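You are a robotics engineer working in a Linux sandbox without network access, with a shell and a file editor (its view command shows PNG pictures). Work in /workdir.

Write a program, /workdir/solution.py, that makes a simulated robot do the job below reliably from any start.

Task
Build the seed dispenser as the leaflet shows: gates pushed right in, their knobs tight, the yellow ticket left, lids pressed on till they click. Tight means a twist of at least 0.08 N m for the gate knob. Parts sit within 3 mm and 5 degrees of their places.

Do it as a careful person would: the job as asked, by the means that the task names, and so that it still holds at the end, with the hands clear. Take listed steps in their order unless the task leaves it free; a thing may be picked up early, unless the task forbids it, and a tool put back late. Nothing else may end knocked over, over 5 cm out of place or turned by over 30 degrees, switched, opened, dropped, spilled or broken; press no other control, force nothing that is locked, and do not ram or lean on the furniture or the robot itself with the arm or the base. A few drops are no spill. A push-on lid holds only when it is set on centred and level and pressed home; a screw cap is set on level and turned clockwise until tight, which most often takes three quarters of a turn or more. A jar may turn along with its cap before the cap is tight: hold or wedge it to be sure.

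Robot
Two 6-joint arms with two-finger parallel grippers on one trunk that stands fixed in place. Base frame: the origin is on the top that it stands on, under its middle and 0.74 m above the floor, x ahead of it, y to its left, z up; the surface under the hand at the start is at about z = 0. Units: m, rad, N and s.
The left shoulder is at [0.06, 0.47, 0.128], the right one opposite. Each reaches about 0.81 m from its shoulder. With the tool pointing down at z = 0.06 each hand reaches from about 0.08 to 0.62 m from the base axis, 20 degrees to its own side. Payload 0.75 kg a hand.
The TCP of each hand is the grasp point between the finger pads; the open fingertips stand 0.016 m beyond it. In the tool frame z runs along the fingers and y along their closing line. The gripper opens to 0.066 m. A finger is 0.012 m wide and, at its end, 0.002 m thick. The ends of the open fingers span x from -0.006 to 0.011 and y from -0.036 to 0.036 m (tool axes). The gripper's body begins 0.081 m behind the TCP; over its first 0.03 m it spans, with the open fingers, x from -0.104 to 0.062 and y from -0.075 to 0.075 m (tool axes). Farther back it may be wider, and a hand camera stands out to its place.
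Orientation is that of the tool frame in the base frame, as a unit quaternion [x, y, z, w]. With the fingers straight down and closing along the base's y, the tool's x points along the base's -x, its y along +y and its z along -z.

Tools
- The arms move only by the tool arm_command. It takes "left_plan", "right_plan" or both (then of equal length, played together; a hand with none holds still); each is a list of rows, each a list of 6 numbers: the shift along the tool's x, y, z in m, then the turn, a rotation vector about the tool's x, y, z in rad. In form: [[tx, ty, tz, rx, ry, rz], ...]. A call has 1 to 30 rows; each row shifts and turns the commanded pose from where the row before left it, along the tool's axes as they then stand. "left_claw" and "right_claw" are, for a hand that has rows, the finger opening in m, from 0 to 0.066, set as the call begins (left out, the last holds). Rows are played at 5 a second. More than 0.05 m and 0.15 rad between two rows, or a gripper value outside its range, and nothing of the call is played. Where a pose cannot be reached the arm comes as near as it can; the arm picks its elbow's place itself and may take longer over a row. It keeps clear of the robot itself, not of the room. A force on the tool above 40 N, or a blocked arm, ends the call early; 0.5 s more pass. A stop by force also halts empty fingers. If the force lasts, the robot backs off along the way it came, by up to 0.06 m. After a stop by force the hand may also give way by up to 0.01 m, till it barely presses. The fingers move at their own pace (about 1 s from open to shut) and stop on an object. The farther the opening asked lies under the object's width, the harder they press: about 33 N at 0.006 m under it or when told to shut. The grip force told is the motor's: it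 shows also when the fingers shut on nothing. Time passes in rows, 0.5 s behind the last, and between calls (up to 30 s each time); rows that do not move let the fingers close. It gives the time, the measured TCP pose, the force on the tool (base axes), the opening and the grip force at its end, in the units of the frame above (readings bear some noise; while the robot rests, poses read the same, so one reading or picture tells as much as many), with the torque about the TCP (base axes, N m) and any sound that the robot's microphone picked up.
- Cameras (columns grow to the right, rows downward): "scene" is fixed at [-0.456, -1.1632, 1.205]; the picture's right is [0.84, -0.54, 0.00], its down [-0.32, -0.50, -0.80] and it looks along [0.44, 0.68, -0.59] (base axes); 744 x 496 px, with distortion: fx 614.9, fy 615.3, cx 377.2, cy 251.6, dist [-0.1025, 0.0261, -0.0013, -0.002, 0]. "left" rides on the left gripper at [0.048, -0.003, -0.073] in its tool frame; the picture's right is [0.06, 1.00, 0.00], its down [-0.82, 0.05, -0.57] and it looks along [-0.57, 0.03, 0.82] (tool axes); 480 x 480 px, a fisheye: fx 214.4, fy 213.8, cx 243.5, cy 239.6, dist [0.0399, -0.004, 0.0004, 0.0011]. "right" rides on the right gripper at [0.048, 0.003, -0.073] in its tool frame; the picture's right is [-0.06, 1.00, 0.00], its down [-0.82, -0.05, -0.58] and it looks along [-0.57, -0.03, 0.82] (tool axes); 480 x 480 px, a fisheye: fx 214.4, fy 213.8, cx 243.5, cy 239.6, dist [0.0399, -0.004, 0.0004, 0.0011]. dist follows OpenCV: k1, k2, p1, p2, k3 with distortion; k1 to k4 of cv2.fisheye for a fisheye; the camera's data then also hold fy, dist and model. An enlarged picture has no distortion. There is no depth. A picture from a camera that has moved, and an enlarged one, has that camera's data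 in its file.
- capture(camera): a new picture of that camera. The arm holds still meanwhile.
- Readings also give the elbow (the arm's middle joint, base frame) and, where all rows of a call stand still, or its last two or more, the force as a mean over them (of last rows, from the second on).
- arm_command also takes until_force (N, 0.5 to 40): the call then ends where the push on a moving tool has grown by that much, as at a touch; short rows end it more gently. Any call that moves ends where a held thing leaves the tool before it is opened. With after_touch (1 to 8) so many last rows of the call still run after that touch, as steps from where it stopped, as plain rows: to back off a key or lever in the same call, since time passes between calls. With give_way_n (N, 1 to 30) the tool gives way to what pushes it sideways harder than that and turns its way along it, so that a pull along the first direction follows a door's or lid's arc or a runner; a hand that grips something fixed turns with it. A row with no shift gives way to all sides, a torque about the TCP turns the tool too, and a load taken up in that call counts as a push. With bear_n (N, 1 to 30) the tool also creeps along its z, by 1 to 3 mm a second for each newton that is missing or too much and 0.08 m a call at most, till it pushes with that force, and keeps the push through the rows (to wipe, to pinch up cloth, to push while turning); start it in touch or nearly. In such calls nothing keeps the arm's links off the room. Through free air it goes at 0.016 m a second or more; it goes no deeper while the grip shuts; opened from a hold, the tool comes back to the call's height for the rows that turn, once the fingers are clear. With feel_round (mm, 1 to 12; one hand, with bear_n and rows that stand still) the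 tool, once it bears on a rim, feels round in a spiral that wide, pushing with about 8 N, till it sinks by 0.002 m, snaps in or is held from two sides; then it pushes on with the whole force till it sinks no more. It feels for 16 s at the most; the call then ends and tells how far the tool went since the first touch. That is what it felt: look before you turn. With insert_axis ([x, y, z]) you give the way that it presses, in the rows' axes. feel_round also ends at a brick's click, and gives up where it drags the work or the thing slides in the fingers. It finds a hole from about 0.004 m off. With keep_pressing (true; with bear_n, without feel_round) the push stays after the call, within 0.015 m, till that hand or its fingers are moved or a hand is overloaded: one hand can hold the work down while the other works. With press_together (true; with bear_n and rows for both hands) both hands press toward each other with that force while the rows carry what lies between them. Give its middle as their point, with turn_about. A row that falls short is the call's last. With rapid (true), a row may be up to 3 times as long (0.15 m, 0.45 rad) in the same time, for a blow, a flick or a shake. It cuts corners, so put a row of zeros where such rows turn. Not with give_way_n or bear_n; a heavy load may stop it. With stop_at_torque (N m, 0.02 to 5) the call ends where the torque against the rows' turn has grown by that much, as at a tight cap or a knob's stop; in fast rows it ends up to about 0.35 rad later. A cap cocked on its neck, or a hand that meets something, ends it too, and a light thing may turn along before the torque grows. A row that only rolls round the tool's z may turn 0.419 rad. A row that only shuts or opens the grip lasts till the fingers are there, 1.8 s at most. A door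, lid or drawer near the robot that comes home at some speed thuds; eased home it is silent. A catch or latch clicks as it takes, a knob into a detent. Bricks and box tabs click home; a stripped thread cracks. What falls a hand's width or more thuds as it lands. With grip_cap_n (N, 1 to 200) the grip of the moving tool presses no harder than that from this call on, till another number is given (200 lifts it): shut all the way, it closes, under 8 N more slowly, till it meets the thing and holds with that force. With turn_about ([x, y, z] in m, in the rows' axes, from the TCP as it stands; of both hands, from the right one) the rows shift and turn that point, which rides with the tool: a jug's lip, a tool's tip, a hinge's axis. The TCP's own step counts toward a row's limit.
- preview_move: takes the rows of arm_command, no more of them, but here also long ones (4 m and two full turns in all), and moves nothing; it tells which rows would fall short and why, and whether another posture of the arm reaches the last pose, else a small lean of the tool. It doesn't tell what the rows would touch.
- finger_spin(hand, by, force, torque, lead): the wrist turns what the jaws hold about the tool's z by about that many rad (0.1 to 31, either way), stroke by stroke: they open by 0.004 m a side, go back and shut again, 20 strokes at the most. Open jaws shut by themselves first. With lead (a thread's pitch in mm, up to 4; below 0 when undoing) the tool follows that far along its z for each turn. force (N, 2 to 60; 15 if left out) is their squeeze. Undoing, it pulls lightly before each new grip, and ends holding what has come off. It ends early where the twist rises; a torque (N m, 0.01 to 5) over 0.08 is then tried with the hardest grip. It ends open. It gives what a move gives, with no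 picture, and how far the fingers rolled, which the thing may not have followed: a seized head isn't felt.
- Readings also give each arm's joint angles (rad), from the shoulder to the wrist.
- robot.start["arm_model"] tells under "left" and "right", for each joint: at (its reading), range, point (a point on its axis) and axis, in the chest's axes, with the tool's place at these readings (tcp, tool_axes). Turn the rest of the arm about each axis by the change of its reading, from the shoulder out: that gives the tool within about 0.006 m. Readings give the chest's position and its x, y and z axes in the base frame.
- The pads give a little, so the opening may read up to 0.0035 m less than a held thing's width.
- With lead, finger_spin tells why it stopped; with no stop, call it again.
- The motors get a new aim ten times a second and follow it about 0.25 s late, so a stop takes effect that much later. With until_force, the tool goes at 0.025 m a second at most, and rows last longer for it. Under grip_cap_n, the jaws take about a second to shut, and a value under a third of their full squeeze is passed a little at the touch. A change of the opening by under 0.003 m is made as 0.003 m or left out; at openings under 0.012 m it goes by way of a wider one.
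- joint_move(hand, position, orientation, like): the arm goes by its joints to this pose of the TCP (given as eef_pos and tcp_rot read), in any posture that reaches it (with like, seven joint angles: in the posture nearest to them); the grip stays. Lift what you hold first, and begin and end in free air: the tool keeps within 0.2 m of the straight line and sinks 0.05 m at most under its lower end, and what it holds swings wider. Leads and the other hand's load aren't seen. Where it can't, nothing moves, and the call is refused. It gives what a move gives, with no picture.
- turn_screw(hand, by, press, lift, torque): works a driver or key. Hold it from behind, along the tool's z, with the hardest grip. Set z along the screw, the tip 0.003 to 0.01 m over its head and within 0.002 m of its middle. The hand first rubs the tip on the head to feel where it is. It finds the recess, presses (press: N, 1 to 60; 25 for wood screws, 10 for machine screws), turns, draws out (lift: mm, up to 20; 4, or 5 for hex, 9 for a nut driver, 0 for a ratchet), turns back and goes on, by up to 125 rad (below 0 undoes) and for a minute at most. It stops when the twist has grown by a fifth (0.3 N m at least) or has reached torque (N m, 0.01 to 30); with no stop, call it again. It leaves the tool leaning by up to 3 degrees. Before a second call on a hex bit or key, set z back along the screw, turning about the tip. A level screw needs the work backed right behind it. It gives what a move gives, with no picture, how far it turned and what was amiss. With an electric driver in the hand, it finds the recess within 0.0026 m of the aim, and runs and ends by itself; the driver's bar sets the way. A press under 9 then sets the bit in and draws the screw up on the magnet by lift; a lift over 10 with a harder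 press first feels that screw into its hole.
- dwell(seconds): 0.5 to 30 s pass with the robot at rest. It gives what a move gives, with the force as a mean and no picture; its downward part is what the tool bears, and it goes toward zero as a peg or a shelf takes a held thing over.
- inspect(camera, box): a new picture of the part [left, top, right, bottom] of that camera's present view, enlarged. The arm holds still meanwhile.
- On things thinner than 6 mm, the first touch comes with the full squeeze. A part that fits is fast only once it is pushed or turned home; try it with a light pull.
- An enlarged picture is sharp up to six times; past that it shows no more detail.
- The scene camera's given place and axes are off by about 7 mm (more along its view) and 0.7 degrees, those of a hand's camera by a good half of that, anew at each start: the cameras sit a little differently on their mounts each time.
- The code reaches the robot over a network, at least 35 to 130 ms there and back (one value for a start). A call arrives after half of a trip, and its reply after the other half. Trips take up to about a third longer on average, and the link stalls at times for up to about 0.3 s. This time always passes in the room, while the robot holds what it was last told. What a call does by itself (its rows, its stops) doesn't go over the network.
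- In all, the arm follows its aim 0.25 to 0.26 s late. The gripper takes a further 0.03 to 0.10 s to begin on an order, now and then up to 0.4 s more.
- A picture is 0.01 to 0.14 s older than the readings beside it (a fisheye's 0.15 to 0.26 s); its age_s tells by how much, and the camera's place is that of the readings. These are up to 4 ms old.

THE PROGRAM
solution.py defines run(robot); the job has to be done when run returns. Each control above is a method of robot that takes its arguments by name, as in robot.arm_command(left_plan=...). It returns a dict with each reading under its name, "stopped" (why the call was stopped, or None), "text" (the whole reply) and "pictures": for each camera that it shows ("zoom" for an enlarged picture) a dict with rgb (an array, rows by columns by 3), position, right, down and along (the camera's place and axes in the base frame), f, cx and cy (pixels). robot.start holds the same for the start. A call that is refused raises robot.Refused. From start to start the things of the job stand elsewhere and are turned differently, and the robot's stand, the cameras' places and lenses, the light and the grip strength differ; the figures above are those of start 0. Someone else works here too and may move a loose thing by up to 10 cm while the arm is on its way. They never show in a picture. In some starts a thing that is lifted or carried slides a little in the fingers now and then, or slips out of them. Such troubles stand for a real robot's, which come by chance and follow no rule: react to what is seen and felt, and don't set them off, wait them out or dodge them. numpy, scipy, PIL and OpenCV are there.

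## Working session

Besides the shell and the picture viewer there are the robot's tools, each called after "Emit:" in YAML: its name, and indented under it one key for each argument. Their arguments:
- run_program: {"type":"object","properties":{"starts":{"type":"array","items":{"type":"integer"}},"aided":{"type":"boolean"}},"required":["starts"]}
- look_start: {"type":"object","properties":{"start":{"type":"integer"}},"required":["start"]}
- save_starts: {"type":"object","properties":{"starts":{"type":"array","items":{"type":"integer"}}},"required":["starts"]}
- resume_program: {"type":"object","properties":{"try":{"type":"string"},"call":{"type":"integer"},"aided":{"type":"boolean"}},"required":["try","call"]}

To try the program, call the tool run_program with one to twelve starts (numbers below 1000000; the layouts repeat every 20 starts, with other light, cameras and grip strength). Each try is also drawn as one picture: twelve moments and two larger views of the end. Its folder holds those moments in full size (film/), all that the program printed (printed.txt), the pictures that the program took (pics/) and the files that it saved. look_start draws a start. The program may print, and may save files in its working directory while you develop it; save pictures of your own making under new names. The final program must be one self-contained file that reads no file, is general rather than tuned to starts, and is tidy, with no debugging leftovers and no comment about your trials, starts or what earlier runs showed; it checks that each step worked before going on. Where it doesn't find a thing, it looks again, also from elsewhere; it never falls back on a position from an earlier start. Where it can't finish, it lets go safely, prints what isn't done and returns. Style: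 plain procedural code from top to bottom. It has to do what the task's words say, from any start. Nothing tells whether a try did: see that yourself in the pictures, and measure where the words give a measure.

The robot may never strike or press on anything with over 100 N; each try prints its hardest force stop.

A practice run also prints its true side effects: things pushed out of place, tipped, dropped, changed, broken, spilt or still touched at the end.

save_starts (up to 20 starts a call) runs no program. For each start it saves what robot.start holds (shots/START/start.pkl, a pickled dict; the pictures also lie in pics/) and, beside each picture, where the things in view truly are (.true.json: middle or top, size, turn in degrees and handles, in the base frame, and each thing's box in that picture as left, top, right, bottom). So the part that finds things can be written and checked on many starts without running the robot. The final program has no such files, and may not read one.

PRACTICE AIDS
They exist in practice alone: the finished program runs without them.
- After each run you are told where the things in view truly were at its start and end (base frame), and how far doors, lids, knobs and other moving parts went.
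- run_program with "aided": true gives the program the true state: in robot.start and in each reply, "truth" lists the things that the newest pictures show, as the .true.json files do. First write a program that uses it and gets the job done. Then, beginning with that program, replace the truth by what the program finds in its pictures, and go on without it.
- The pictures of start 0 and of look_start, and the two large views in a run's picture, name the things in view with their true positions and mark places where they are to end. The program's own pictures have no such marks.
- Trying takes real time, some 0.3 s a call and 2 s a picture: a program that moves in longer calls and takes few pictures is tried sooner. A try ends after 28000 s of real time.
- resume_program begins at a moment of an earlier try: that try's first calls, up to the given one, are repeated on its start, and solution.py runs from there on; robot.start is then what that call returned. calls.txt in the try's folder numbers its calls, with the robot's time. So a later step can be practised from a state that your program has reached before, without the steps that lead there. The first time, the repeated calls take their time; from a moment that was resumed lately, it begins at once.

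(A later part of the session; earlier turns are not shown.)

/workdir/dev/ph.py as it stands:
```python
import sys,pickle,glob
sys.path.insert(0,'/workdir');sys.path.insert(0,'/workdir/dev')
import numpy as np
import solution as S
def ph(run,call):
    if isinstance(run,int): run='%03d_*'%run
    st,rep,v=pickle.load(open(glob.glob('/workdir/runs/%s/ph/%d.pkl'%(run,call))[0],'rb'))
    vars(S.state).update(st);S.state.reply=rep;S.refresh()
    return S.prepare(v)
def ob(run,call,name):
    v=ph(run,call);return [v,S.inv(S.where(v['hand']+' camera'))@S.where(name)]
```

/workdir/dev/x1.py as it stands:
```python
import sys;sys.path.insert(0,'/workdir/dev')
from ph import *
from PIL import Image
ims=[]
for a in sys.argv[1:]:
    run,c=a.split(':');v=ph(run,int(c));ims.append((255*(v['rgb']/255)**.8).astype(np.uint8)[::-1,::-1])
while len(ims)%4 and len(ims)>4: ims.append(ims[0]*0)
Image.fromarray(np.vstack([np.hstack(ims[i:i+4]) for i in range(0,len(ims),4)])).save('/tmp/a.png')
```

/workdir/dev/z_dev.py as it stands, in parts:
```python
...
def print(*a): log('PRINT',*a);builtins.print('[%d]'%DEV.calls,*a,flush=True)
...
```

```bash
cd /workdir; grep -v "stops so far: 1$" runs/032_start15/log.txt | sed -n '/^\[422 /,/^\[500 /p' | grep -vE "accept|mv go" | cut -c1-150 | head -36;  sed -n '/^\[46[0-7] /p' runs/032_start15/log.txt | cut -c1-150| head -20
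```

```text
[422 560s]    > arm_command stopped in row 4 (left hand): the held thing left the tool; the commanded pose is now the measured one
[422 562s] PRINT Trouble: the left arm was stopped: stopped in row 4 (left hand): the held thing left the tool; the commanded pose is now the measured
[422 562s] RECOVER {'left': (['gate 2'], 0.0), 'right': ([], 0.0659)} set()
[422 562s] CHECKPOINT trouble call 422 real 832 cpu 44
[430 573s]   guesses ['0.61/1.0@261,84,-12', '0.38/1.0@241,88,-12', '0.30/1.1@282,79,-11', '0.25/1.0@257,42,-12', '0.18/1.0@261,91,2', '0.15/0.9@285,9
[431 573s] SEARCH ['gate 2'] [298. 112.  -1.] left []
[431 573s] STEP gate 1
[431 573s] GRASP left gate 2 grip [-36.   0.  12.] yaw 0 tilt 10 [261.  84.  -0.  -0.   0. -13.]
[443 587s]   opening 14.9 grip 33.5
[445 590s]   in hand [-0.6  0.  -1.6  0.4 -0.2 -0.4]
[445 590s] CHECKPOINT holding gate 2 call 445 real 863 cpu 46
[449 599s]   LOOK gate 2 True go 81.5 aside [  0.    2.3 -12.5] turn [ 1.9  1.2 -0.1]
[453 602s]   LOOK gate 2 True go 68.7 aside [ 0.  -0.7  2.9] turn [ 0.3  0.1 -0. ]
[462 611s] ENTER gate 2 True go 46.1 aside [ 0.   0.8 -3.3] turn [ 0.3  0.3 -0.5]
[462 611s] ENTER gate 2 True go 46.1 aside [ 0.   0.8 -3.3] turn [ 0.3  0.3 -0.5]
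[462 611s] ENTER gate 2 True go 46.1 aside [ 0.   0.8 -3.3] turn [ 0.3  0.3 -0.5]
[467 617s]   NO MATCH #296 l ['foot', 'pan'] (np.float64(0.1), 891)
[467 617s]   NO MATCH #297 l ['spout 1'] (np.float64(0.06), 288)
[467 617s]   NO MATCH #298 r ['foot', 'pan'] (np.float64(0.17), 703)
[467 617s]   NO MATCH #299 r ['spout 1'] (np.float64(0.22), 364)
[467 617s] PRINT Trouble: the dispenser is not where it was.
[467 617s] RECOVER {'left': (['gate 2'], 0.0149), 'right': ([], 0.0659)} {'foot'}
[467 617s] CHECKPOINT trouble call 467 real 919 cpu 48
[473 639s]   NO MATCH #301 l ['hopper 2'] (np.float64(0.32), 625)
[473 639s]   NO MATCH #302 l ['hopper 1'] (np.float64(0.27), 962)
[473 639s]   guesses ['0.47/0.9@435,81,-5', '0.47/0.9@434,81,-6', '0.34/0.9@439,80,-12', '0.28/0.9@423,77,-13', '0.24/1.0@456,122,75', '0.23/0.9@481,1
[474 639s] SEARCH ['foot'] [418.  90.  -0.] left []
[474 639s] STEP gate 1
[474 639s] CHECKPOINT holding gate 2 call 474 real 992 cpu 63
[478 658s]   NO MATCH #305 l ['foot', 'pan'] (np.float64(0.29), 727)
[478 658s]   NO MATCH #306 l ['spout 1'] (np.float64(0.15), 437)
[478 658s]   NO MATCH #308 r ['spout 1'] (np.float64(0.06), 398)
[478 658s]   SHIFTED gate 2 [  0.8  -0.4  12.4   1.  -20.3  -0.8]
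[478 658s]   LOOK gate 2 True go 79.9 aside [ 0.  -1.7 15.2] turn [  0.9 -20.3  -2.2]
[482 664s]   NO MATCH #311 l ['foot', 'pan'] (np.float64(0.22), 517)
[482 664s]   NO MATCH #312 l ['spout 1'] (np.float64(0.17), 431)
[460 609s]     mv go 52.5 aside [ 0.  -1.6  0.3] turn [-0.   0.1  0. ] F [0.7, -4.3, 3.7] M [0.15, -0.18, 0.07] e [-0.6 -1.2  0.4 -0.1 -0.5 -0.4] op 1
[461 610s]     mv go 46.6 aside [ 0.   0.6 -2.7] turn [-0.1  0.1 -0.3] F [-3.1, 3.2, 3.4] M [-0.07, -0.2, 0.02] e [-0.4  0.1 -0.3 -0.1  0.1 -0. ] op 1
[462 611s]     mv go 46.1 aside [ 0.   0.8 -3.3] turn [ 0.3  0.3 -0.5] F [-4.5, 3.2, 0.7] M [-0.17, -0.26, -0.05] e [-0.6  0.  -0.9 -0.1  0.4  0. ] op
[462 611s] ENTER gate 2 True go 46.1 aside [ 0.   0.8 -3.3] turn [ 0.3  0.3 -0.5]
[462 611s] ENTER gate 2 True go 46.1 aside [ 0.   0.8 -3.3] turn [ 0.3  0.3 -0.5]
[462 611s] ENTER gate 2 True go 46.1 aside [ 0.   0.8 -3.3] turn [ 0.3  0.3 -0.5]
[463 614s]     mv go 17.8 aside [ 0.  -7.2 -3. ] turn [ 0.7  1.9 -1.8] F [-14.7, 8.0, 3.8] M [0.05, 0.34, -0.07] e [-2.4  0.1 -1.1 -1.2 -1.1  0.5] op 
[464 615s]     mv go 17.1 aside [ 0.  -8.  -2.4] turn [ 0.6  2.  -1.1] F [-20.0, 12.2, 5.4] M [-0.04, 0.17, 0.14] e [-2.8  0.3 -1.3 -1.3 -1.3 -0.6] op
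[465 617s]     mv go 18.0 aside [ 0.  -7.  -3.5] turn [ 0.9  2.1 -0.8] F [0.2, -0.3, 4.0] M [0.02, -0.07, 0.0] e [-0.1 -0.  -0.2 -0.   0.3 -0.2] op 14
[467 617s]   NO MATCH #296 l ['foot', 'pan'] (np.float64(0.1), 891)
[467 617s]   NO MATCH #297 l ['spout 1'] (np.float64(0.06), 288)
[467 617s]   NO MATCH #298 r ['foot', 'pan'] (np.float64(0.17), 703)
[467 617s]   NO MATCH #299 r ['spout 1'] (np.float64(0.22), 364)
[467 617s] PRINT Trouble: the dispenser is not where it was.
[467 617s] RECOVER {'left': (['gate 2'], 0.0149), 'right': ([], 0.0659)} {'foot'}
[467 617s] CHECKPOINT trouble call 467 real 919 cpu 48
```

```bash
cd /workdir; for s in 16 17 18 23 19; do grep -m1 -A40 "left the tool" runs/032_start$s/log.txt | grep -m2 "guesses" | cut -c1-150; done; python - <<'E'
import glob,re
out=[]
for s,c in ((16,366),(17,289),(18,339),(23,276),(19,120),(15,422),(20,153)):
    cs=sorted(int(f.split('/')[-1][:-4]) for f in glob.glob('/workdir/runs/032_start%d/ph/*'%s))
    out.append('032_start%d:%d'%(s,[x for x in cs if x>c][0]))
print(' '.join(out));open('/tmp/w/l.txt','w').write(' '.join(out))
E
cd /tmp/w; python /workdir/dev/x1.py $(cat l.txt)
```

```text
[374 457s]   guesses ['0.23/1.0@312,-50,-36', '0.23/1.0@312,-50,53', '0.18/1.0@322,-57,-14', '0.18/1.0@389,-17,76', '0.17/1.0@386,-24,-13', '0.17/1.0@
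[376 461s]   guesses ['0.28/0.9@465,-100,10', '0.25/1.0@315,-51,-33', '0.23/1.0@444,-104,10', '0.22/1.0@316,-51,53', '0.20/0.6@396,-17,62', '0.15/0.7@
[295 407s]   guesses ['0.28/0.9@401,-25,-89', '0.27/0.9@388,-25,-71', '0.25/0.9@389,-25,20', '0.19/0.7@543,144,87', '0.17/0.7@543,138,-8', '0.16/0.7@5
[297 411s]   guesses ['0.39/0.6@392,-24,5', '0.45/0.4@405,-23,-1', '0.72/0.1@407,0,85', '0.31/0.2@508,18,62', '0.78/0.1@407,1,-94', '0.27/0.2@405,0,1'
[347 464s]   guesses ['0.27/0.8@208,-54,-22', '0.25/0.8@201,-50,56', '0.24/0.9@208,-56,72', '0.23/0.6@212,-33,57', '0.22/0.9@201,-54,-38', '0.19/0.6@2
[349 468s]   guesses ['0.26/0.9@212,-55,-17', '0.24/0.8@205,-53,71', '0.24/0.9@212,-55,69', '0.19/0.7@224,-37,-23', '0.00/0.0@131,73,-89', '0.00/0.0@1
[284 359s]   guesses ['0.40/0.8@456,-113,-86', '0.39/0.8@456,-112,3', '0.29/0.9@457,-88,-92', '0.27/0.9@457,-88,-3', '0.27/1.0@458,-60,-85', '0.23/1.0
[286 363s]   guesses ['0.28/0.8@443,-116,-92', '0.26/1.0@450,-75,-75', '0.26/0.8@445,-117,-10', '0.25/0.8@453,-116,5', '0.25/1.0@454,-75,13', '0.23/0.
[128 163s]   guesses ['0.40/1.0@382,382,-2', '0.39/1.0@521,285,83', '0.38/0.9@520,278,-94', '0.32/0.9@532,240,7', '0.29/0.9@540,246,20', '0.29/1.0@548
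[131 167s]   guesses ['0.35/0.9@500,314,83', '0.28/1.0@334,243,-84', '0.27/0.9@503,345,82', '0.26/0.9@391,381,-7', '0.25/1.0@496,384,-90', '0.24/1.0@4
032_start16:374 032_start17:295 032_start18:347 032_start23:284 032_start19:128 032_start15:430 032_start20:161
```

View /tmp/a.png

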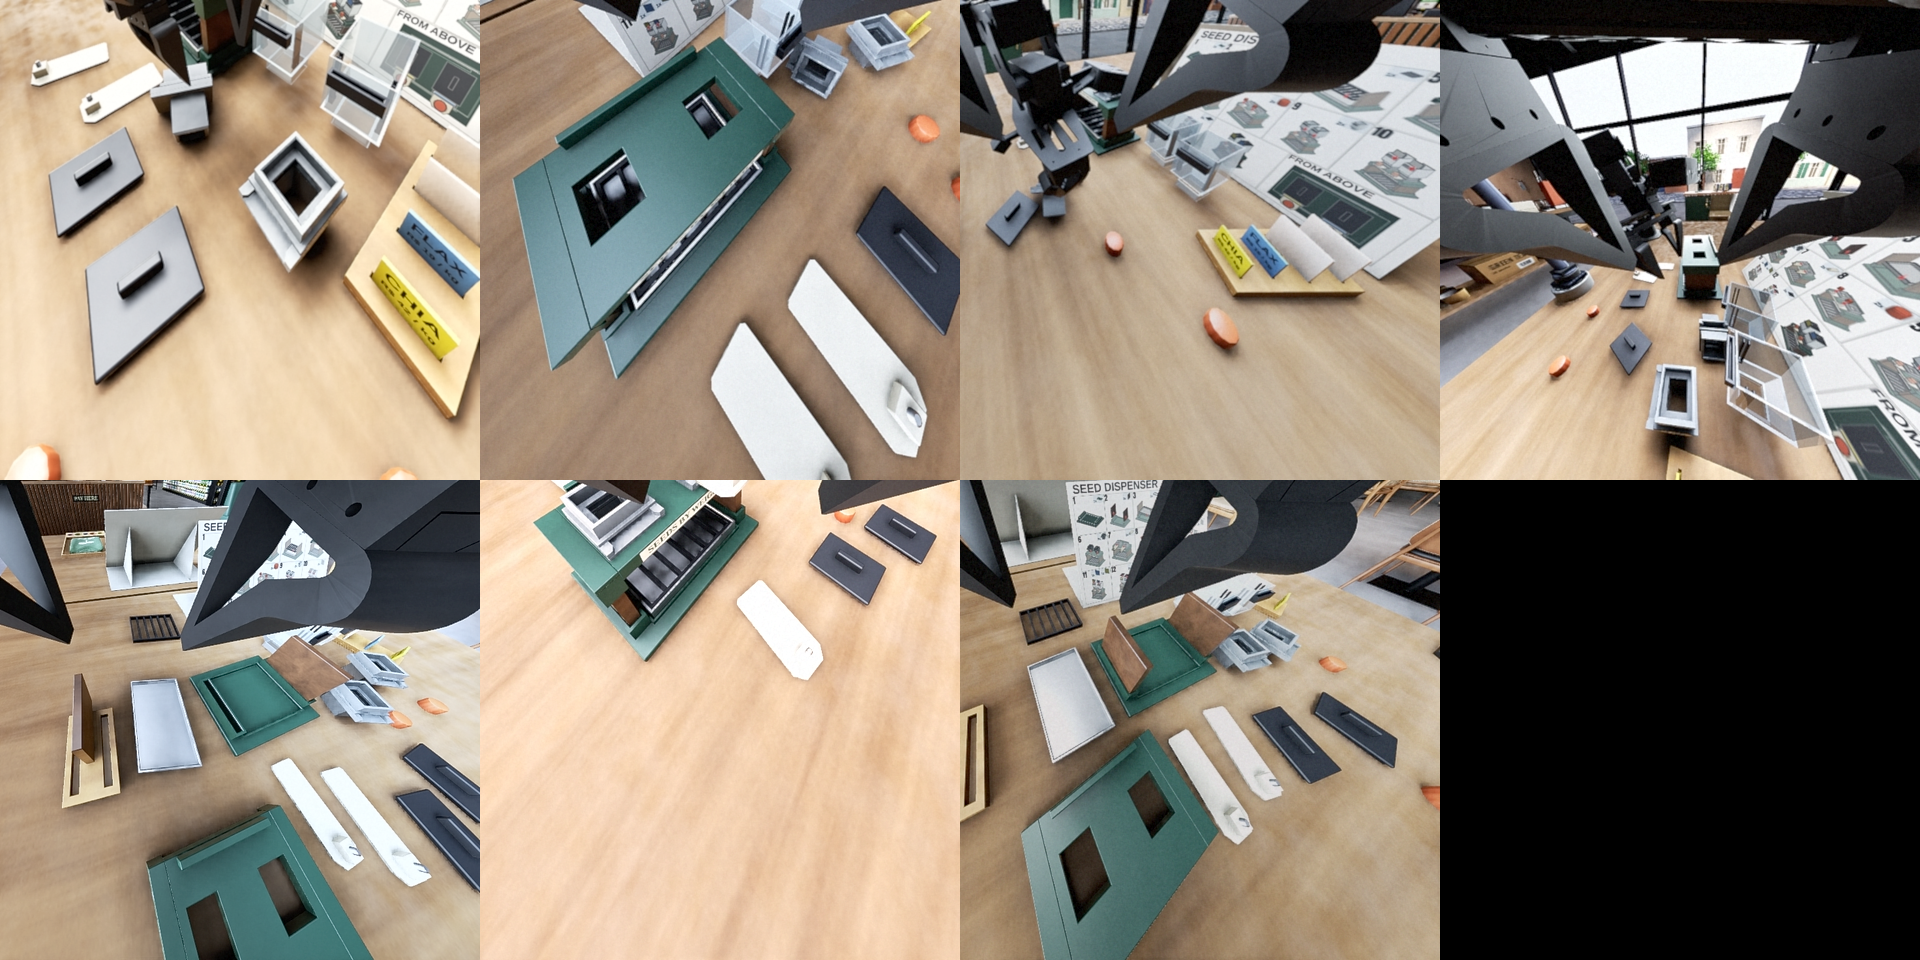

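```bash
cd /workdir; f(){ grep -v "stops so far: 1$" runs/032_start$1/log.txt | awk -v a=$2 -v b=$3 '{c=substr($1,2)+0} c>=a&&c<=b' | grep -v accept | sed -e 's/ M \[.*//' | cut -c1-140; }; echo "== 15 gate"; f 15 449 462 | grep -v ENTER; echo "== 21"; f 21 618 625; echo "== 21 ticket"; f 21 1040 1052| grep -v ENTER; echo "== 31";  f 31 308 320; grep -h "SITS grid" runs/032_start16/log.txt
```

```text
== 15 gate
[449 599s]   LOOK gate 2 True go 81.5 aside [  0.    2.3 -12.5] turn [ 1.9  1.2 -0.1]
[450 601s]     mv go 74.6 aside [0.  1.9 0.6] turn [ 0.6  0.2 -0. ] F [0.3, 0.1, -2.4]
[451 602s]     mv go 68.3 aside [ 0.  -0.6  3. ] turn [ 0.2  0.  -0.1] F [-3.8, 3.9, -0.7]
[453 602s]   LOOK gate 2 True go 68.7 aside [ 0.  -0.7  2.9] turn [ 0.3  0.1 -0. ]
[454 604s]     mv go 64.2 aside [ 0.  -1.1  3.3] turn [ 0.3  0.1 -0. ] F [-1.6, 3.8, -2.1]
[455 605s]     mv go 61.3 aside [0.  0.6 1.2] turn [0.6 0.2 0. ] F [-2.1, 3.1, -1.5]
[456 606s]     mv go 57.8 aside [0.  0.8 1.2] turn [ 0.5  0.3 -0. ] F [-2.6, 5.1, -1.4]
[457 606s]     mv go 53.9 aside [ 0.  -1.   1.5] turn [0.4 0.2 0.1] F [-3.3, 4.3, -1.4]
[458 607s]     mv go 53.1 aside [ 0.  -2.3  1.3] turn [0.1 0.2 0.1] F [1.9, -1.4, 1.9]
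[459 608s]     mv go 52.6 aside [ 0.  -1.8  0.4] turn [0.  0.1 0.1] F [1.6, -4.0, 3.4]
[460 609s]     mv go 52.5 aside [ 0.  -1.6  0.3] turn [-0.   0.1  0. ] F [0.7, -4.3, 3.7]
[461 610s]     mv go 46.6 aside [ 0.   0.6 -2.7] turn [-0.1  0.1 -0.3] F [-3.1, 3.2, 3.4]
[462 611s]     mv go 46.1 aside [ 0.   0.8 -3.3] turn [ 0.3  0.3 -0.5] F [-4.5, 3.2, 0.7]
== 21
[618 846s]     roll 0.03 False go 1.1 aside [0. 0. 0.] turn [0. 0. 0.] Mz 0.24
[624 852s] PRINT Trouble: the left arm can't reach where it has to.
[624 852s] RECOVER {'left': ([], 0.0416), 'right': ([], 0.066)} set()
[624 852s] CHECKPOINT trouble call 624 real 1294 cpu 59
== 21 ticket
[1041 1470s]   LOOK ticket 2 True go 21.1 aside [ 0.2 -0.7  0. ] turn [0.6 0.4 0.1]
[1042 1472s]     mv go 19.1 aside [-0.6  0.6  0. ] turn [ 0.4 -0.   0.1] F [6.6, -6.3, 3.6]
[1043 1473s]     mv go 15.2 aside [0.7 0.4 0. ] turn [ 0.  -0.1  0.2] F [6.4, -6.4, 3.6]
[1044 1474s]     mv go 13.6 aside [0.6 0.4 0. ] turn [ 0.  -0.1  0.2] F [3.4, -3.6, 1.3]
[1045 1475s]     mv go 12.8 aside [-0.2  0.9  0. ] turn [ 0.2 -0.  -0.1] F [5.5, -6.8, 4.5]
[1046 1476s]     mv go 10.3 aside [0.2 0.2 0. ] turn [ 0.2 -0.  -0. ] F [5.6, -5.6, 3.1]
[1047 1476s]     mv go 6.8 aside [-0.   0.4  0. ] turn [ 0.3  0.1 -0. ] F [6.2, -6.0, 3.5]
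[1048 1478s]     mv go 1.5 aside [-0.   0.2  0. ] turn [-0.1 -0.2  0.2] F [6.1, -5.5, 2.7]
[1049 1478s]     mv go 1.0 aside [-0.6  0.1  0. ] turn [-0.3 -0.3  0.1] F [5.2, -4.9, 3.1]
[1050 1480s]     mv go 0.0 aside [-4.6 -0.2  0. ] turn [-0.1  0.  -0.1] F [-3.8, 1.6, 4.0]
[1052 1480s]   NO MATCH #501 l ['foot', 'pan'] (np.float64(0.25), 2240)
[1052 1480s]   NO MATCH #502 l ['hopper 1', 'pane 1'] (np.float64(0.23), 1227)
[1052 1480s]   NO MATCH #504 r ['hopper 1', 'pane 1'] (np.float64(0.28), 1218)
[1052 1480s]   LOOK ticket 2 True go -0.0 aside [-4.6 -0.1  0. ] turn [-0.2  0.  -0.2]
[1052 1480s]   SITS ticket 2 False (0.0015,) proud 0.0 go -0.0 aside [-4.6 -0.1  0. ] turn [-0.2  0.  -0.2]
[1052 1480s] PRINT Trouble: the ticket is stuck on its way in.
[1052 1480s] RECOVER {'left': (['ticket 2'], 0.0018), 'right': ([], 0.066)} set()
[1052 1480s] CHECKPOINT trouble call 1052 real 2377 cpu 116
== 31
[308 406s] GRASP left spout 1 grip [ 0.  0. 60.] yaw -90 tilt 20 [306. -86.   0.   0.  -0.  -1.]
[320 419s] PRINT Trouble: the fingers missed the spout.
[320 419s] RECOVER {'left': ([], 0.0547), 'right': ([], 0.066)} set()
[320 419s] CHECKPOINT trouble call 320 real 609 cpu 34
[215 268s]   SITS grid True (0.0015,) proud 1.0 go 0.9 aside [0.4 0.3 0. ] turn [ 0.1 -0.   0.2]
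[220 274s]   SITS grid False () proud 3.3 go 1.3 aside [ 0.1 -0.1  0. ] turn [ 1.  -1.1 -0.1]
[266 321s]   SITS grid True (0.0015,) proud 1.3 go 0.9 aside [0.1 0.4 0. ] turn [ 0.1 -0.3 -0.1]
[271 326s]   SITS grid False () proud 3.0 go 1.5 aside [-0.1  0.4  0. ] turn [ 0.9 -0.6 -0.1]
[311 369s]   SITS grid True (0.0015,) proud 1.1 go 0.9 aside [ 0.4 -0.2  0. ] turn [ 0.1 -0.2  0. ]
[316 374s]   SITS grid True () proud 1.4 go 0.6 aside [0.3 0.  0. ] turn [ 0.2 -0.7  0.4]
```

```bash
cd /workdir; wc -l src/*.py dev/*.py; cat dev/build.sh; cat dev/go.sh; cat src/a_geom.py src/b_parts.py
```

```text
   189 src/a_geom.py
    85 src/b_parts.py
    82 src/c_kin.py
   213 src/d_edge.py
   161 src/e_belief.py
   258 src/f_move.py
   204 src/g_look.py
   152 src/h_find.py
   193 src/i_plan.py
   172 src/j_take.py
   236 src/k_fit.py
    82 src/m_main.py
    54 dev/base.py
   211 dev/edge.py
    55 dev/exp1.py
    14 dev/exp2.py
    10 dev/exp3.py
    27 dev/exp4.py
    27 dev/exp5.py
   161 dev/geom.py
     6 dev/gridv.py
    18 dev/kin.py
     1 dev/main.py
    49 dev/mock.py
    54 dev/models0.py
    14 dev/mont.py
    33 dev/pfit.py
    11 dev/ph.py
    34 dev/plan_test.py
    20 dev/stats.py
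     5 dev/sub.py
    11 dev/t1.py
    19 dev/t10.py
    10 dev/t2.py
    10 dev/t3.py
    26 dev/t4.py
     6 dev/t5.py
    10 dev/t6.py
    29 dev/t7.py
    10 dev/t8.py
    18 dev/t9.py
    29 dev/tools.py
    11 dev/u1.py
    21 dev/u2.py
    23 dev/u3.py
    28 dev/u4.py
    24 dev/u5.py
    37 dev/u6.py
    22 dev/v1.py
    19 dev/v2.py
    11 dev/w1.py
     8 dev/x1.py
   130 dev/z_dev.py
  3343 total
#!/bin/bash
# build.sh [dev files...]
cd /workdir/src; cat [a-y]_*.py $(for f in "$@"; do echo /workdir/dev/$f; done) > /workdir/solution.py
#!/bin/bash
# go.sh RUN CALL LAST : dev build that resumes from a checkpoint
if [ "$1" = "-" ]; then ck=None; else ck="'$(ls -d /workdir/runs/$1*|head -1)/ck/$2.pkl'"; fi
echo "def run(robot): steps(robot,$ck,${3:-99})" > /workdir/dev/main.py
/workdir/dev/build.sh z_dev.py main.py; python -m py_compile /workdir/solution.py
from itertools import islice, product
from types import SimpleNamespace

import cv2
import numpy as np
from scipy.spatial import ConvexHull
from scipy.spatial.transform import Rotation

MM = 0.001
DEG = np.pi / 180


# ---------------------------------------------------------------- poses

def turn(vector):
    return cv2.Rodrigues(np.array(vector, float))[0]


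def pose(x=0.0, y=0.0, z=0.0, yaw=0.0, pitch=0.0, roll=0.0):
    """A 4x4 pose from a place in m and angles in degrees."""
    T = np.eye(4)
    T[:3, :3] = turn([0, 0, yaw * DEG]) @ turn([0, pitch * DEG, 0]) @ turn([roll * DEG, 0, 0])
    T[:3, 3] = x, y, z
    return T


def inv(T):
    U = np.eye(4)
    U[:3, :3] = T[:3, :3].T
    U[:3, 3] = -T[:3, :3].T @ T[:3, 3]
    return U


def carry(T, points):
    return np.asarray(points) @ T[:3, :3].T + T[:3, 3]


def twist(d):
    """The pose made of the shift d[:3] and the rotation vector d[3:]."""
    T = np.eye(4)
    T[:3, :3] = turn(d[3:])
    T[:3, 3] = d[:3]
    return T


def untwist(T):
    sine = 0.5 * np.array([T[2, 1] - T[1, 2], T[0, 2] - T[2, 0], T[1, 0] - T[0, 1]])
    angle = np.arctan2(np.linalg.norm(sine), 0.5 * (np.trace(T[:3, :3]) - 1))
    vector = sine / np.sinc(angle / np.pi) if angle < 3 else Rotation.from_matrix(T[:3, :3]).as_rotvec()
    return np.concatenate([T[:3, 3], vector])


def skew(v):
    return np.array([[0, -v[2], v[1]], [v[2], 0, -v[0]], [-v[1], v[0], 0]])


def adjoint(T):
    """Takes a small motion in the frame T to the same motion in T's parent frame."""
    A = np.zeros((6, 6))
    A[:3, :3] = A[3:, 3:] = T[:3, :3]
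    A[:3, 3:] = skew(T[:3, 3]) @ T[:3, :3]
    return A


def spread(shift, angle):
    """A pose covariance from standard deviations in mm and degrees."""
    return np.diag(np.r_[np.ones(3) * shift * MM, np.ones(3) * angle * DEG] ** 2)


def in_own_axes(T, cov):
    """A covariance that is told along the base's axes, told along those of the pose T."""
    A = np.kron(np.eye(2), T[:3, :3].T)
    return A @ cov @ A.T


def stands(T):
    return T[2, 2] > 0.97


def yaw_of(T):
    return np.degrees(np.arctan2(T[1, 0], T[0, 0]))


# ---------------------------------------------------------------- solid models

def box(x0, x1, y0, y1, z0, z1):
    return [(x, y, z) for x in (x0, x1) for y in (y0, y1) for z in (z0, z1)]


def slab(x, y, dx, dy, z0, z1):
    return box(x - dx / 2, x + dx / 2, y - dy / 2, y + dy / 2, z0, z1)


def prism(outline, z0, z1):
    return [(x, y, z) for x, y in outline for z in (z0, z1)]


def frame(x, y, dx, dy, hx, hy, z0, z1, bevel=0.0):
    """Four walls, dx by dy outside, round a hole of hx by hy whose upper edge may be bevelled."""
    def section(outer, inner):
        top = [(inner / 2, z1 - bevel), (inner / 2 + bevel, z1)] if bevel else [(inner / 2, z1)]
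        return [(inner / 2, z0), (outer / 2, z0), (outer / 2, z1)] + top
    return [[(x + s * a, y + b, z) for a, z in section(dx, hx) for b in (-dy / 2, dy / 2)] for s in (-1, 1)] + \
           [[(x + b, y + s * a, z) for a, z in section(dy, hy) for b in (-dx / 2, dx / 2)] for s in (-1, 1)]


def faces_of(corners):
    planes = []
    for plane in ConvexHull(corners).equations:
        if not any(np.allclose(plane, other, atol=1e-6) for other in planes):
            planes.append(plane)
    return np.array(planes)


def stack_planes(solids):
    planes = [faces_of(corners) for corners in solids]
    most = max(len(p) for p in planes)
    return np.array([np.vstack([p] + [p[:1]] * (most - len(p))) for p in planes])


def build_model(solids, clear=(), spacing=2.0):
    """Points along the creases of a union of convex solids, given by their corners in mm."""
    every = [np.array(s, float) * MM for s in list(solids) + list(clear)]
    planes = stack_planes(every)
    points, tangents = [], []
    for corners in every:
        faces = faces_of(corners)
        on = np.abs(corners @ faces[:, :3].T + faces[:, 3]) < 1e-7
        for i in range(len(corners)):
            for j in range(i):
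                if (on[i] & on[j]).sum() < 2:
                    continue
                way = corners[j] - corners[i]
                length = np.linalg.norm(way)
                count = int(round(length / (spacing * MM)))
                for t in (np.arange(count) + 0.5) / max(count, 1):
                    points.append(corners[i] + t * way)
                    tangents.append(way / length)
    points, tangents = np.array(points), np.array(tangents)
    u = np.cross(tangents, np.eye(3)[np.abs(tangents).argmin(1)])
    u /= np.linalg.norm(u, axis=1, keepdims=True)
    v = np.cross(tangents, u)
    filled = np.zeros(len(points), int)
    for a in (np.arange(24) + 0.5) * np.pi / 12:
        probe = points + 0.1 * MM * (np.cos(a) * u + np.sin(a) * v)
        filled += ((planes[:, :, :3] @ probe.T + planes[:, :, 3:]).max(1) < 0).any(0)
    keep = np.flatnonzero((filled != 12) & (filled < 24))
    cells = np.c_[np.round(points[keep] / (0.5 * MM)), np.round(np.abs(tangents[keep]))]
    keep = keep[np.sort(np.unique(cells, axis=0, return_index=True)[1])]
    corners = np.vstack(every)
    return {"points": points[keep], "tangents": tangents[keep], "opaque": planes[:len(solids)], "planes": planes,
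            "low": corners.min(0), "high": corners.max(0)}


def hidden(points, eye, planes):
    """Which points a set of convex solids hides from the eye."""
    if not len(planes) or not len(points):
        return np.zeros(len(points), bool)
    a = (planes[:, :, :3] @ points.T + planes[:, :, 3:] + 0.05 * MM).astype(np.float32)
    b = (planes[:, :, :3] @ eye + planes[:, :, 3]).astype(np.float32)[:, :, None]
    closing = a - b
    t = a / np.where(np.abs(closing) < 1e-9, -1e-9, closing)
    enter = np.where(closing > 1e-9, t, 0).max(1).clip(0)
    leave = np.where(closing > 1e-9, 1, t).min(1).clip(None, 1)
    return (enter < leave).any(0)


def merge(placed):
    """One model made of several (model, pose) pairs."""
    most = max(m["opaque"].shape[1] for m, T in placed)
    opaque = [np.concatenate([m["opaque"]] + [m["opaque"][:, :1]] * (most - m["opaque"].shape[1]), 1) @ inv(T)
              for m, T in placed]
    points = np.vstack([carry(T, m["points"]) for m, T in placed])
    return {"points": points, "opaque": np.vstack(opaque), "low": points.min(0), "high": points.max(0),
            "tangents": np.vstack([m["tangents"] @ T[:3, :3].T for m, T in placed])}


def corners_of(model):
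    return np.array(box(*np.c_[model["low"], model["high"]].ravel()))


def middle_of(model):
    return (model["low"] + model["high"]) / 2


def radius_of(model):
    return np.linalg.norm(model["high"] - model["low"]) / 2


# ---------------------------------------------------------------- the parts (mm; x away from the front, y left, z up)

def ring(x, radius, count):
    return [(x + radius * np.cos(a), radius * np.sin(a)) for a in np.arange(count) * 2 * np.pi / count]


SIDES = (1, -1)
SHAPES = {
    "foot": [slab(0, 0, 139, 199, 0, 12)] + frame(0, 0, 107, 148, 102, 142, 12, 17)
    + [wall for s in SIDES for wall in frame(0, s * 84, 98.8, 20.8, 90.8, 12.8, 12, 36, 1)],
    "panel": [slab(0, 0, 90, 12, 1, 111) + slab(0, 0, 88, 10, 0, 112)],
    "pan": [slab(0, 0, 100, 140, 0, 4)] + frame(0, 0, 100, 140, 95.6, 135.6, 0, 18),
    "grid": frame(0, 0, 93, 133, 85.5, 126, 0, 13) + [slab(0, k * 21.2, 93, 4, 0, 13) for k in range(-2, 3)],
    "bracket": [box(-49, 49, -26.3, 26.3, 15.5, 30), box(41, 45, -59, 59, 30, 48)]
    + [solid for s in SIDES for solid in (box(s * 18.8, s * 49, -94, 94, 15.5, 30), box(-49, 49, s * 63.7, s * 94, 15.5, 30),
                                          box(-49, 49, s * 74.6, s * 94, 0, 30))],
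    "spout": frame(0, 0, 36, 36, 28, 28, 0, 36) + frame(0, 0, 56, 56, 28, 28, 36, 39.6)
    + frame(0, 0, 56, 56, 28, 28, 45.2, 49) + frame(0, 0, 49, 49, 41, 41, 49, 64, 1)
    + [box(-38, -28, -28, 28, 36, 39.6), box(22, 28, -28, 28, 39.6, 45.2)]
    + [prism([(-38, s * 28), (-38, s * 23), (-34, s * 20.5), (28, s * 20.5), (28, s * 28)], 39.6, 45.2) for s in SIDES],
    "gate": [prism([(x, s * y) for x, y in ((-49, 12), (-39, 20), (46, 20), (49, 17)) for s in SIDES], 0, 3.8),
             slab(-36, 0, 15.7, 15.7, 3.8, 17), prism(ring(-36, 3, 6), 17, 27)],
    "knob": [[(x, y, z) for radius, z in ((13, 0), (12.1, 19)) for x, y in ring(0, radius, 12)]],
    "hopper": frame(-42.6, 0, 9.8, 50, 3.8, 43.8, 88.5, 104, 0.8) + [slab(-42.6, 0, 9.8, 50, 88.5, 90.5)]
    + [[(-22 + k * x, s * y, z) for x, z in ((1.9, 40), (4.9, 40), (4.9, 107), (3.9, 107), (1.9, 105)) for y in (22, 26)]
       for k in SIDES for s in SIDES],
    "pane": [slab(0, 0, 3, 51, 0, 62)],
    "ticket": [slab(0, 0, 3, 43, 0, 45)],
    "lid": [slab(0, 0, 68.5, 50.5, 0, 6.5), slab(0, 0, 75.6, 57.6, 6.5, 8.9), slab(0, 0, 30.3, 6.9, 8.9, 23)],
    "block": [slab(0, 0, 112, 80, 0, 23.6)],
    "rack": [slab(0, 0, 151, 65, 0, 15.7)],
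}
SEE_THROUGH = {"hopper": frame(0, 0, 76, 58, 70, 52, 40, 115) + frame(0, 0, 40, 40, 34, 34, 0, 15.7)
               + [slab(0, 0, 40, 40, 15.7, 15.7)[::2] + slab(0, 0, 76, 58, 40, 40)[::2]]}
MODELS = {kind: build_model(solids, SEE_THROUGH.get(kind, ())) for kind, solids in SHAPES.items()}
# Only the knob's rims show as edges, not its flutes.
MODELS["knob"] = build_model(SHAPES["knob"], spacing=1.0)
RIMS = np.abs(MODELS["knob"]["tangents"][:, 2]) < 0.5
MODELS["knob"].update({key: MODELS["knob"][key][RIMS] for key in ("points", "tangents")})

# What stands in the two holders at the start.
CONTENTS = {
    "block": [("panel 1", pose(0, 0.024, 0.006)), ("panel 2", pose(0, -0.024, 0.006))],
    "rack": [(name, pose(x, 0, 0.006)) for name, x in
             (("ticket 1", -0.06), ("ticket 2", -0.02), ("pane 1", 0.02), ("pane 2", 0.06))],
}

# How a part that has toppled may lie (pitch and roll).
TOPPLED = {"hopper": [(0, 90), (0, -90), (90, 0), (-79, 0)], "spout": [(0, 82), (0, -82), (82, 0), (-70, 0)],
           "knob": [(90, 0)], "panel": [(0, 90)], "pane": [(90, 0)], "ticket": [(90, 0)]}

# The hand in the tool frame. A finger's y counts outward from its tip's face.
FINGER_LINES = [((8.95, 0, 16), (-1.14, 0, 16)), ((-1.14, 0, 16), (-19.08, 5.02, -36)),
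                ((9, 1.38, 16), (14.22, 13.14, -10)), ((8.95, 0, 16), (15.97, 3.88, -20)),
                ((2.8, 1.76, -1.69), (6.25, 3.75, -20)), ((2.8, 1.76, -1.69), (-7.07, 4.57, -30))]
FINGER = [[(x, y, 16.3) for x in (-1.5, 9.3) for y in (0, 1.6)] + [(x, y, -45) for x in (-23, 25) for y in (5.5, 27)],
          box(-24, 28, 6, 28, -81, -45)]
PINCH = pose(-0.004, 0, -0.011)
FINGERS = {s: build_model([np.multiply(solid, (1, s, 1)) for solid in FINGER], spacing=3.5) for s in SIDES}
PALM = build_model([box(-23, 23, -75, 75, -118, -81), box(20, 62, -10, 10, -106, -82), box(-108, -20, -24, 24, -152, -105),
                    box(-30, 30, -36, 36, -230, -118)], spacing=9)
ARM_LINK = build_model([box(-34, 34, -34, 34, 20, 330)], spacing=20)
LEAFLET_STAND = build_model([[(x, y, z) for x, z in ((0, 0), (148, 257), (296, 0)) for y in (-210, 210)]], spacing=6)
POLE = build_model([prism(ring(-4, 52, 12), 0, 45), slab(-4, 0, 72, 72, 45, 105), prism(ring(-4, 34, 6), 105, 1000)], spacing=40)


def kind_of(name):
    return name.split()[0]


def lying_poses(kind):
    """The poses of a toppled part whose middle lies over the origin."""
    poses = [pose(pitch=pitch, roll=roll) @ pose(*-middle_of(MODELS[kind])) for pitch, roll in TOPPLED.get(kind, ())]
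    return [pose(0, 0, -carry(T, MODELS[kind]["points"])[:, 2].min()) @ T for T in poses]


def finger_creases(opening):
    """The creases of both fingers that the hand's own camera sees."""
    lines = np.array([np.add(line, (0, opening / MM / 2, 0)) * (1, s, 1) for line in FINGER_LINES for s in SIDES]) * MM
    way = lines[:, 1] - lines[:, 0]
    points = (lines[:, :1] + np.linspace(0.06, 0.97, 20)[:, None] * way[:, None]).reshape(-1, 3)
    return {"points": points, "tangents": np.repeat(way / np.linalg.norm(way, axis=1, keepdims=True), 20, 0),
            "opaque": np.zeros((0, 4, 4)), "low": points.min(0), "high": points.max(0)}
```

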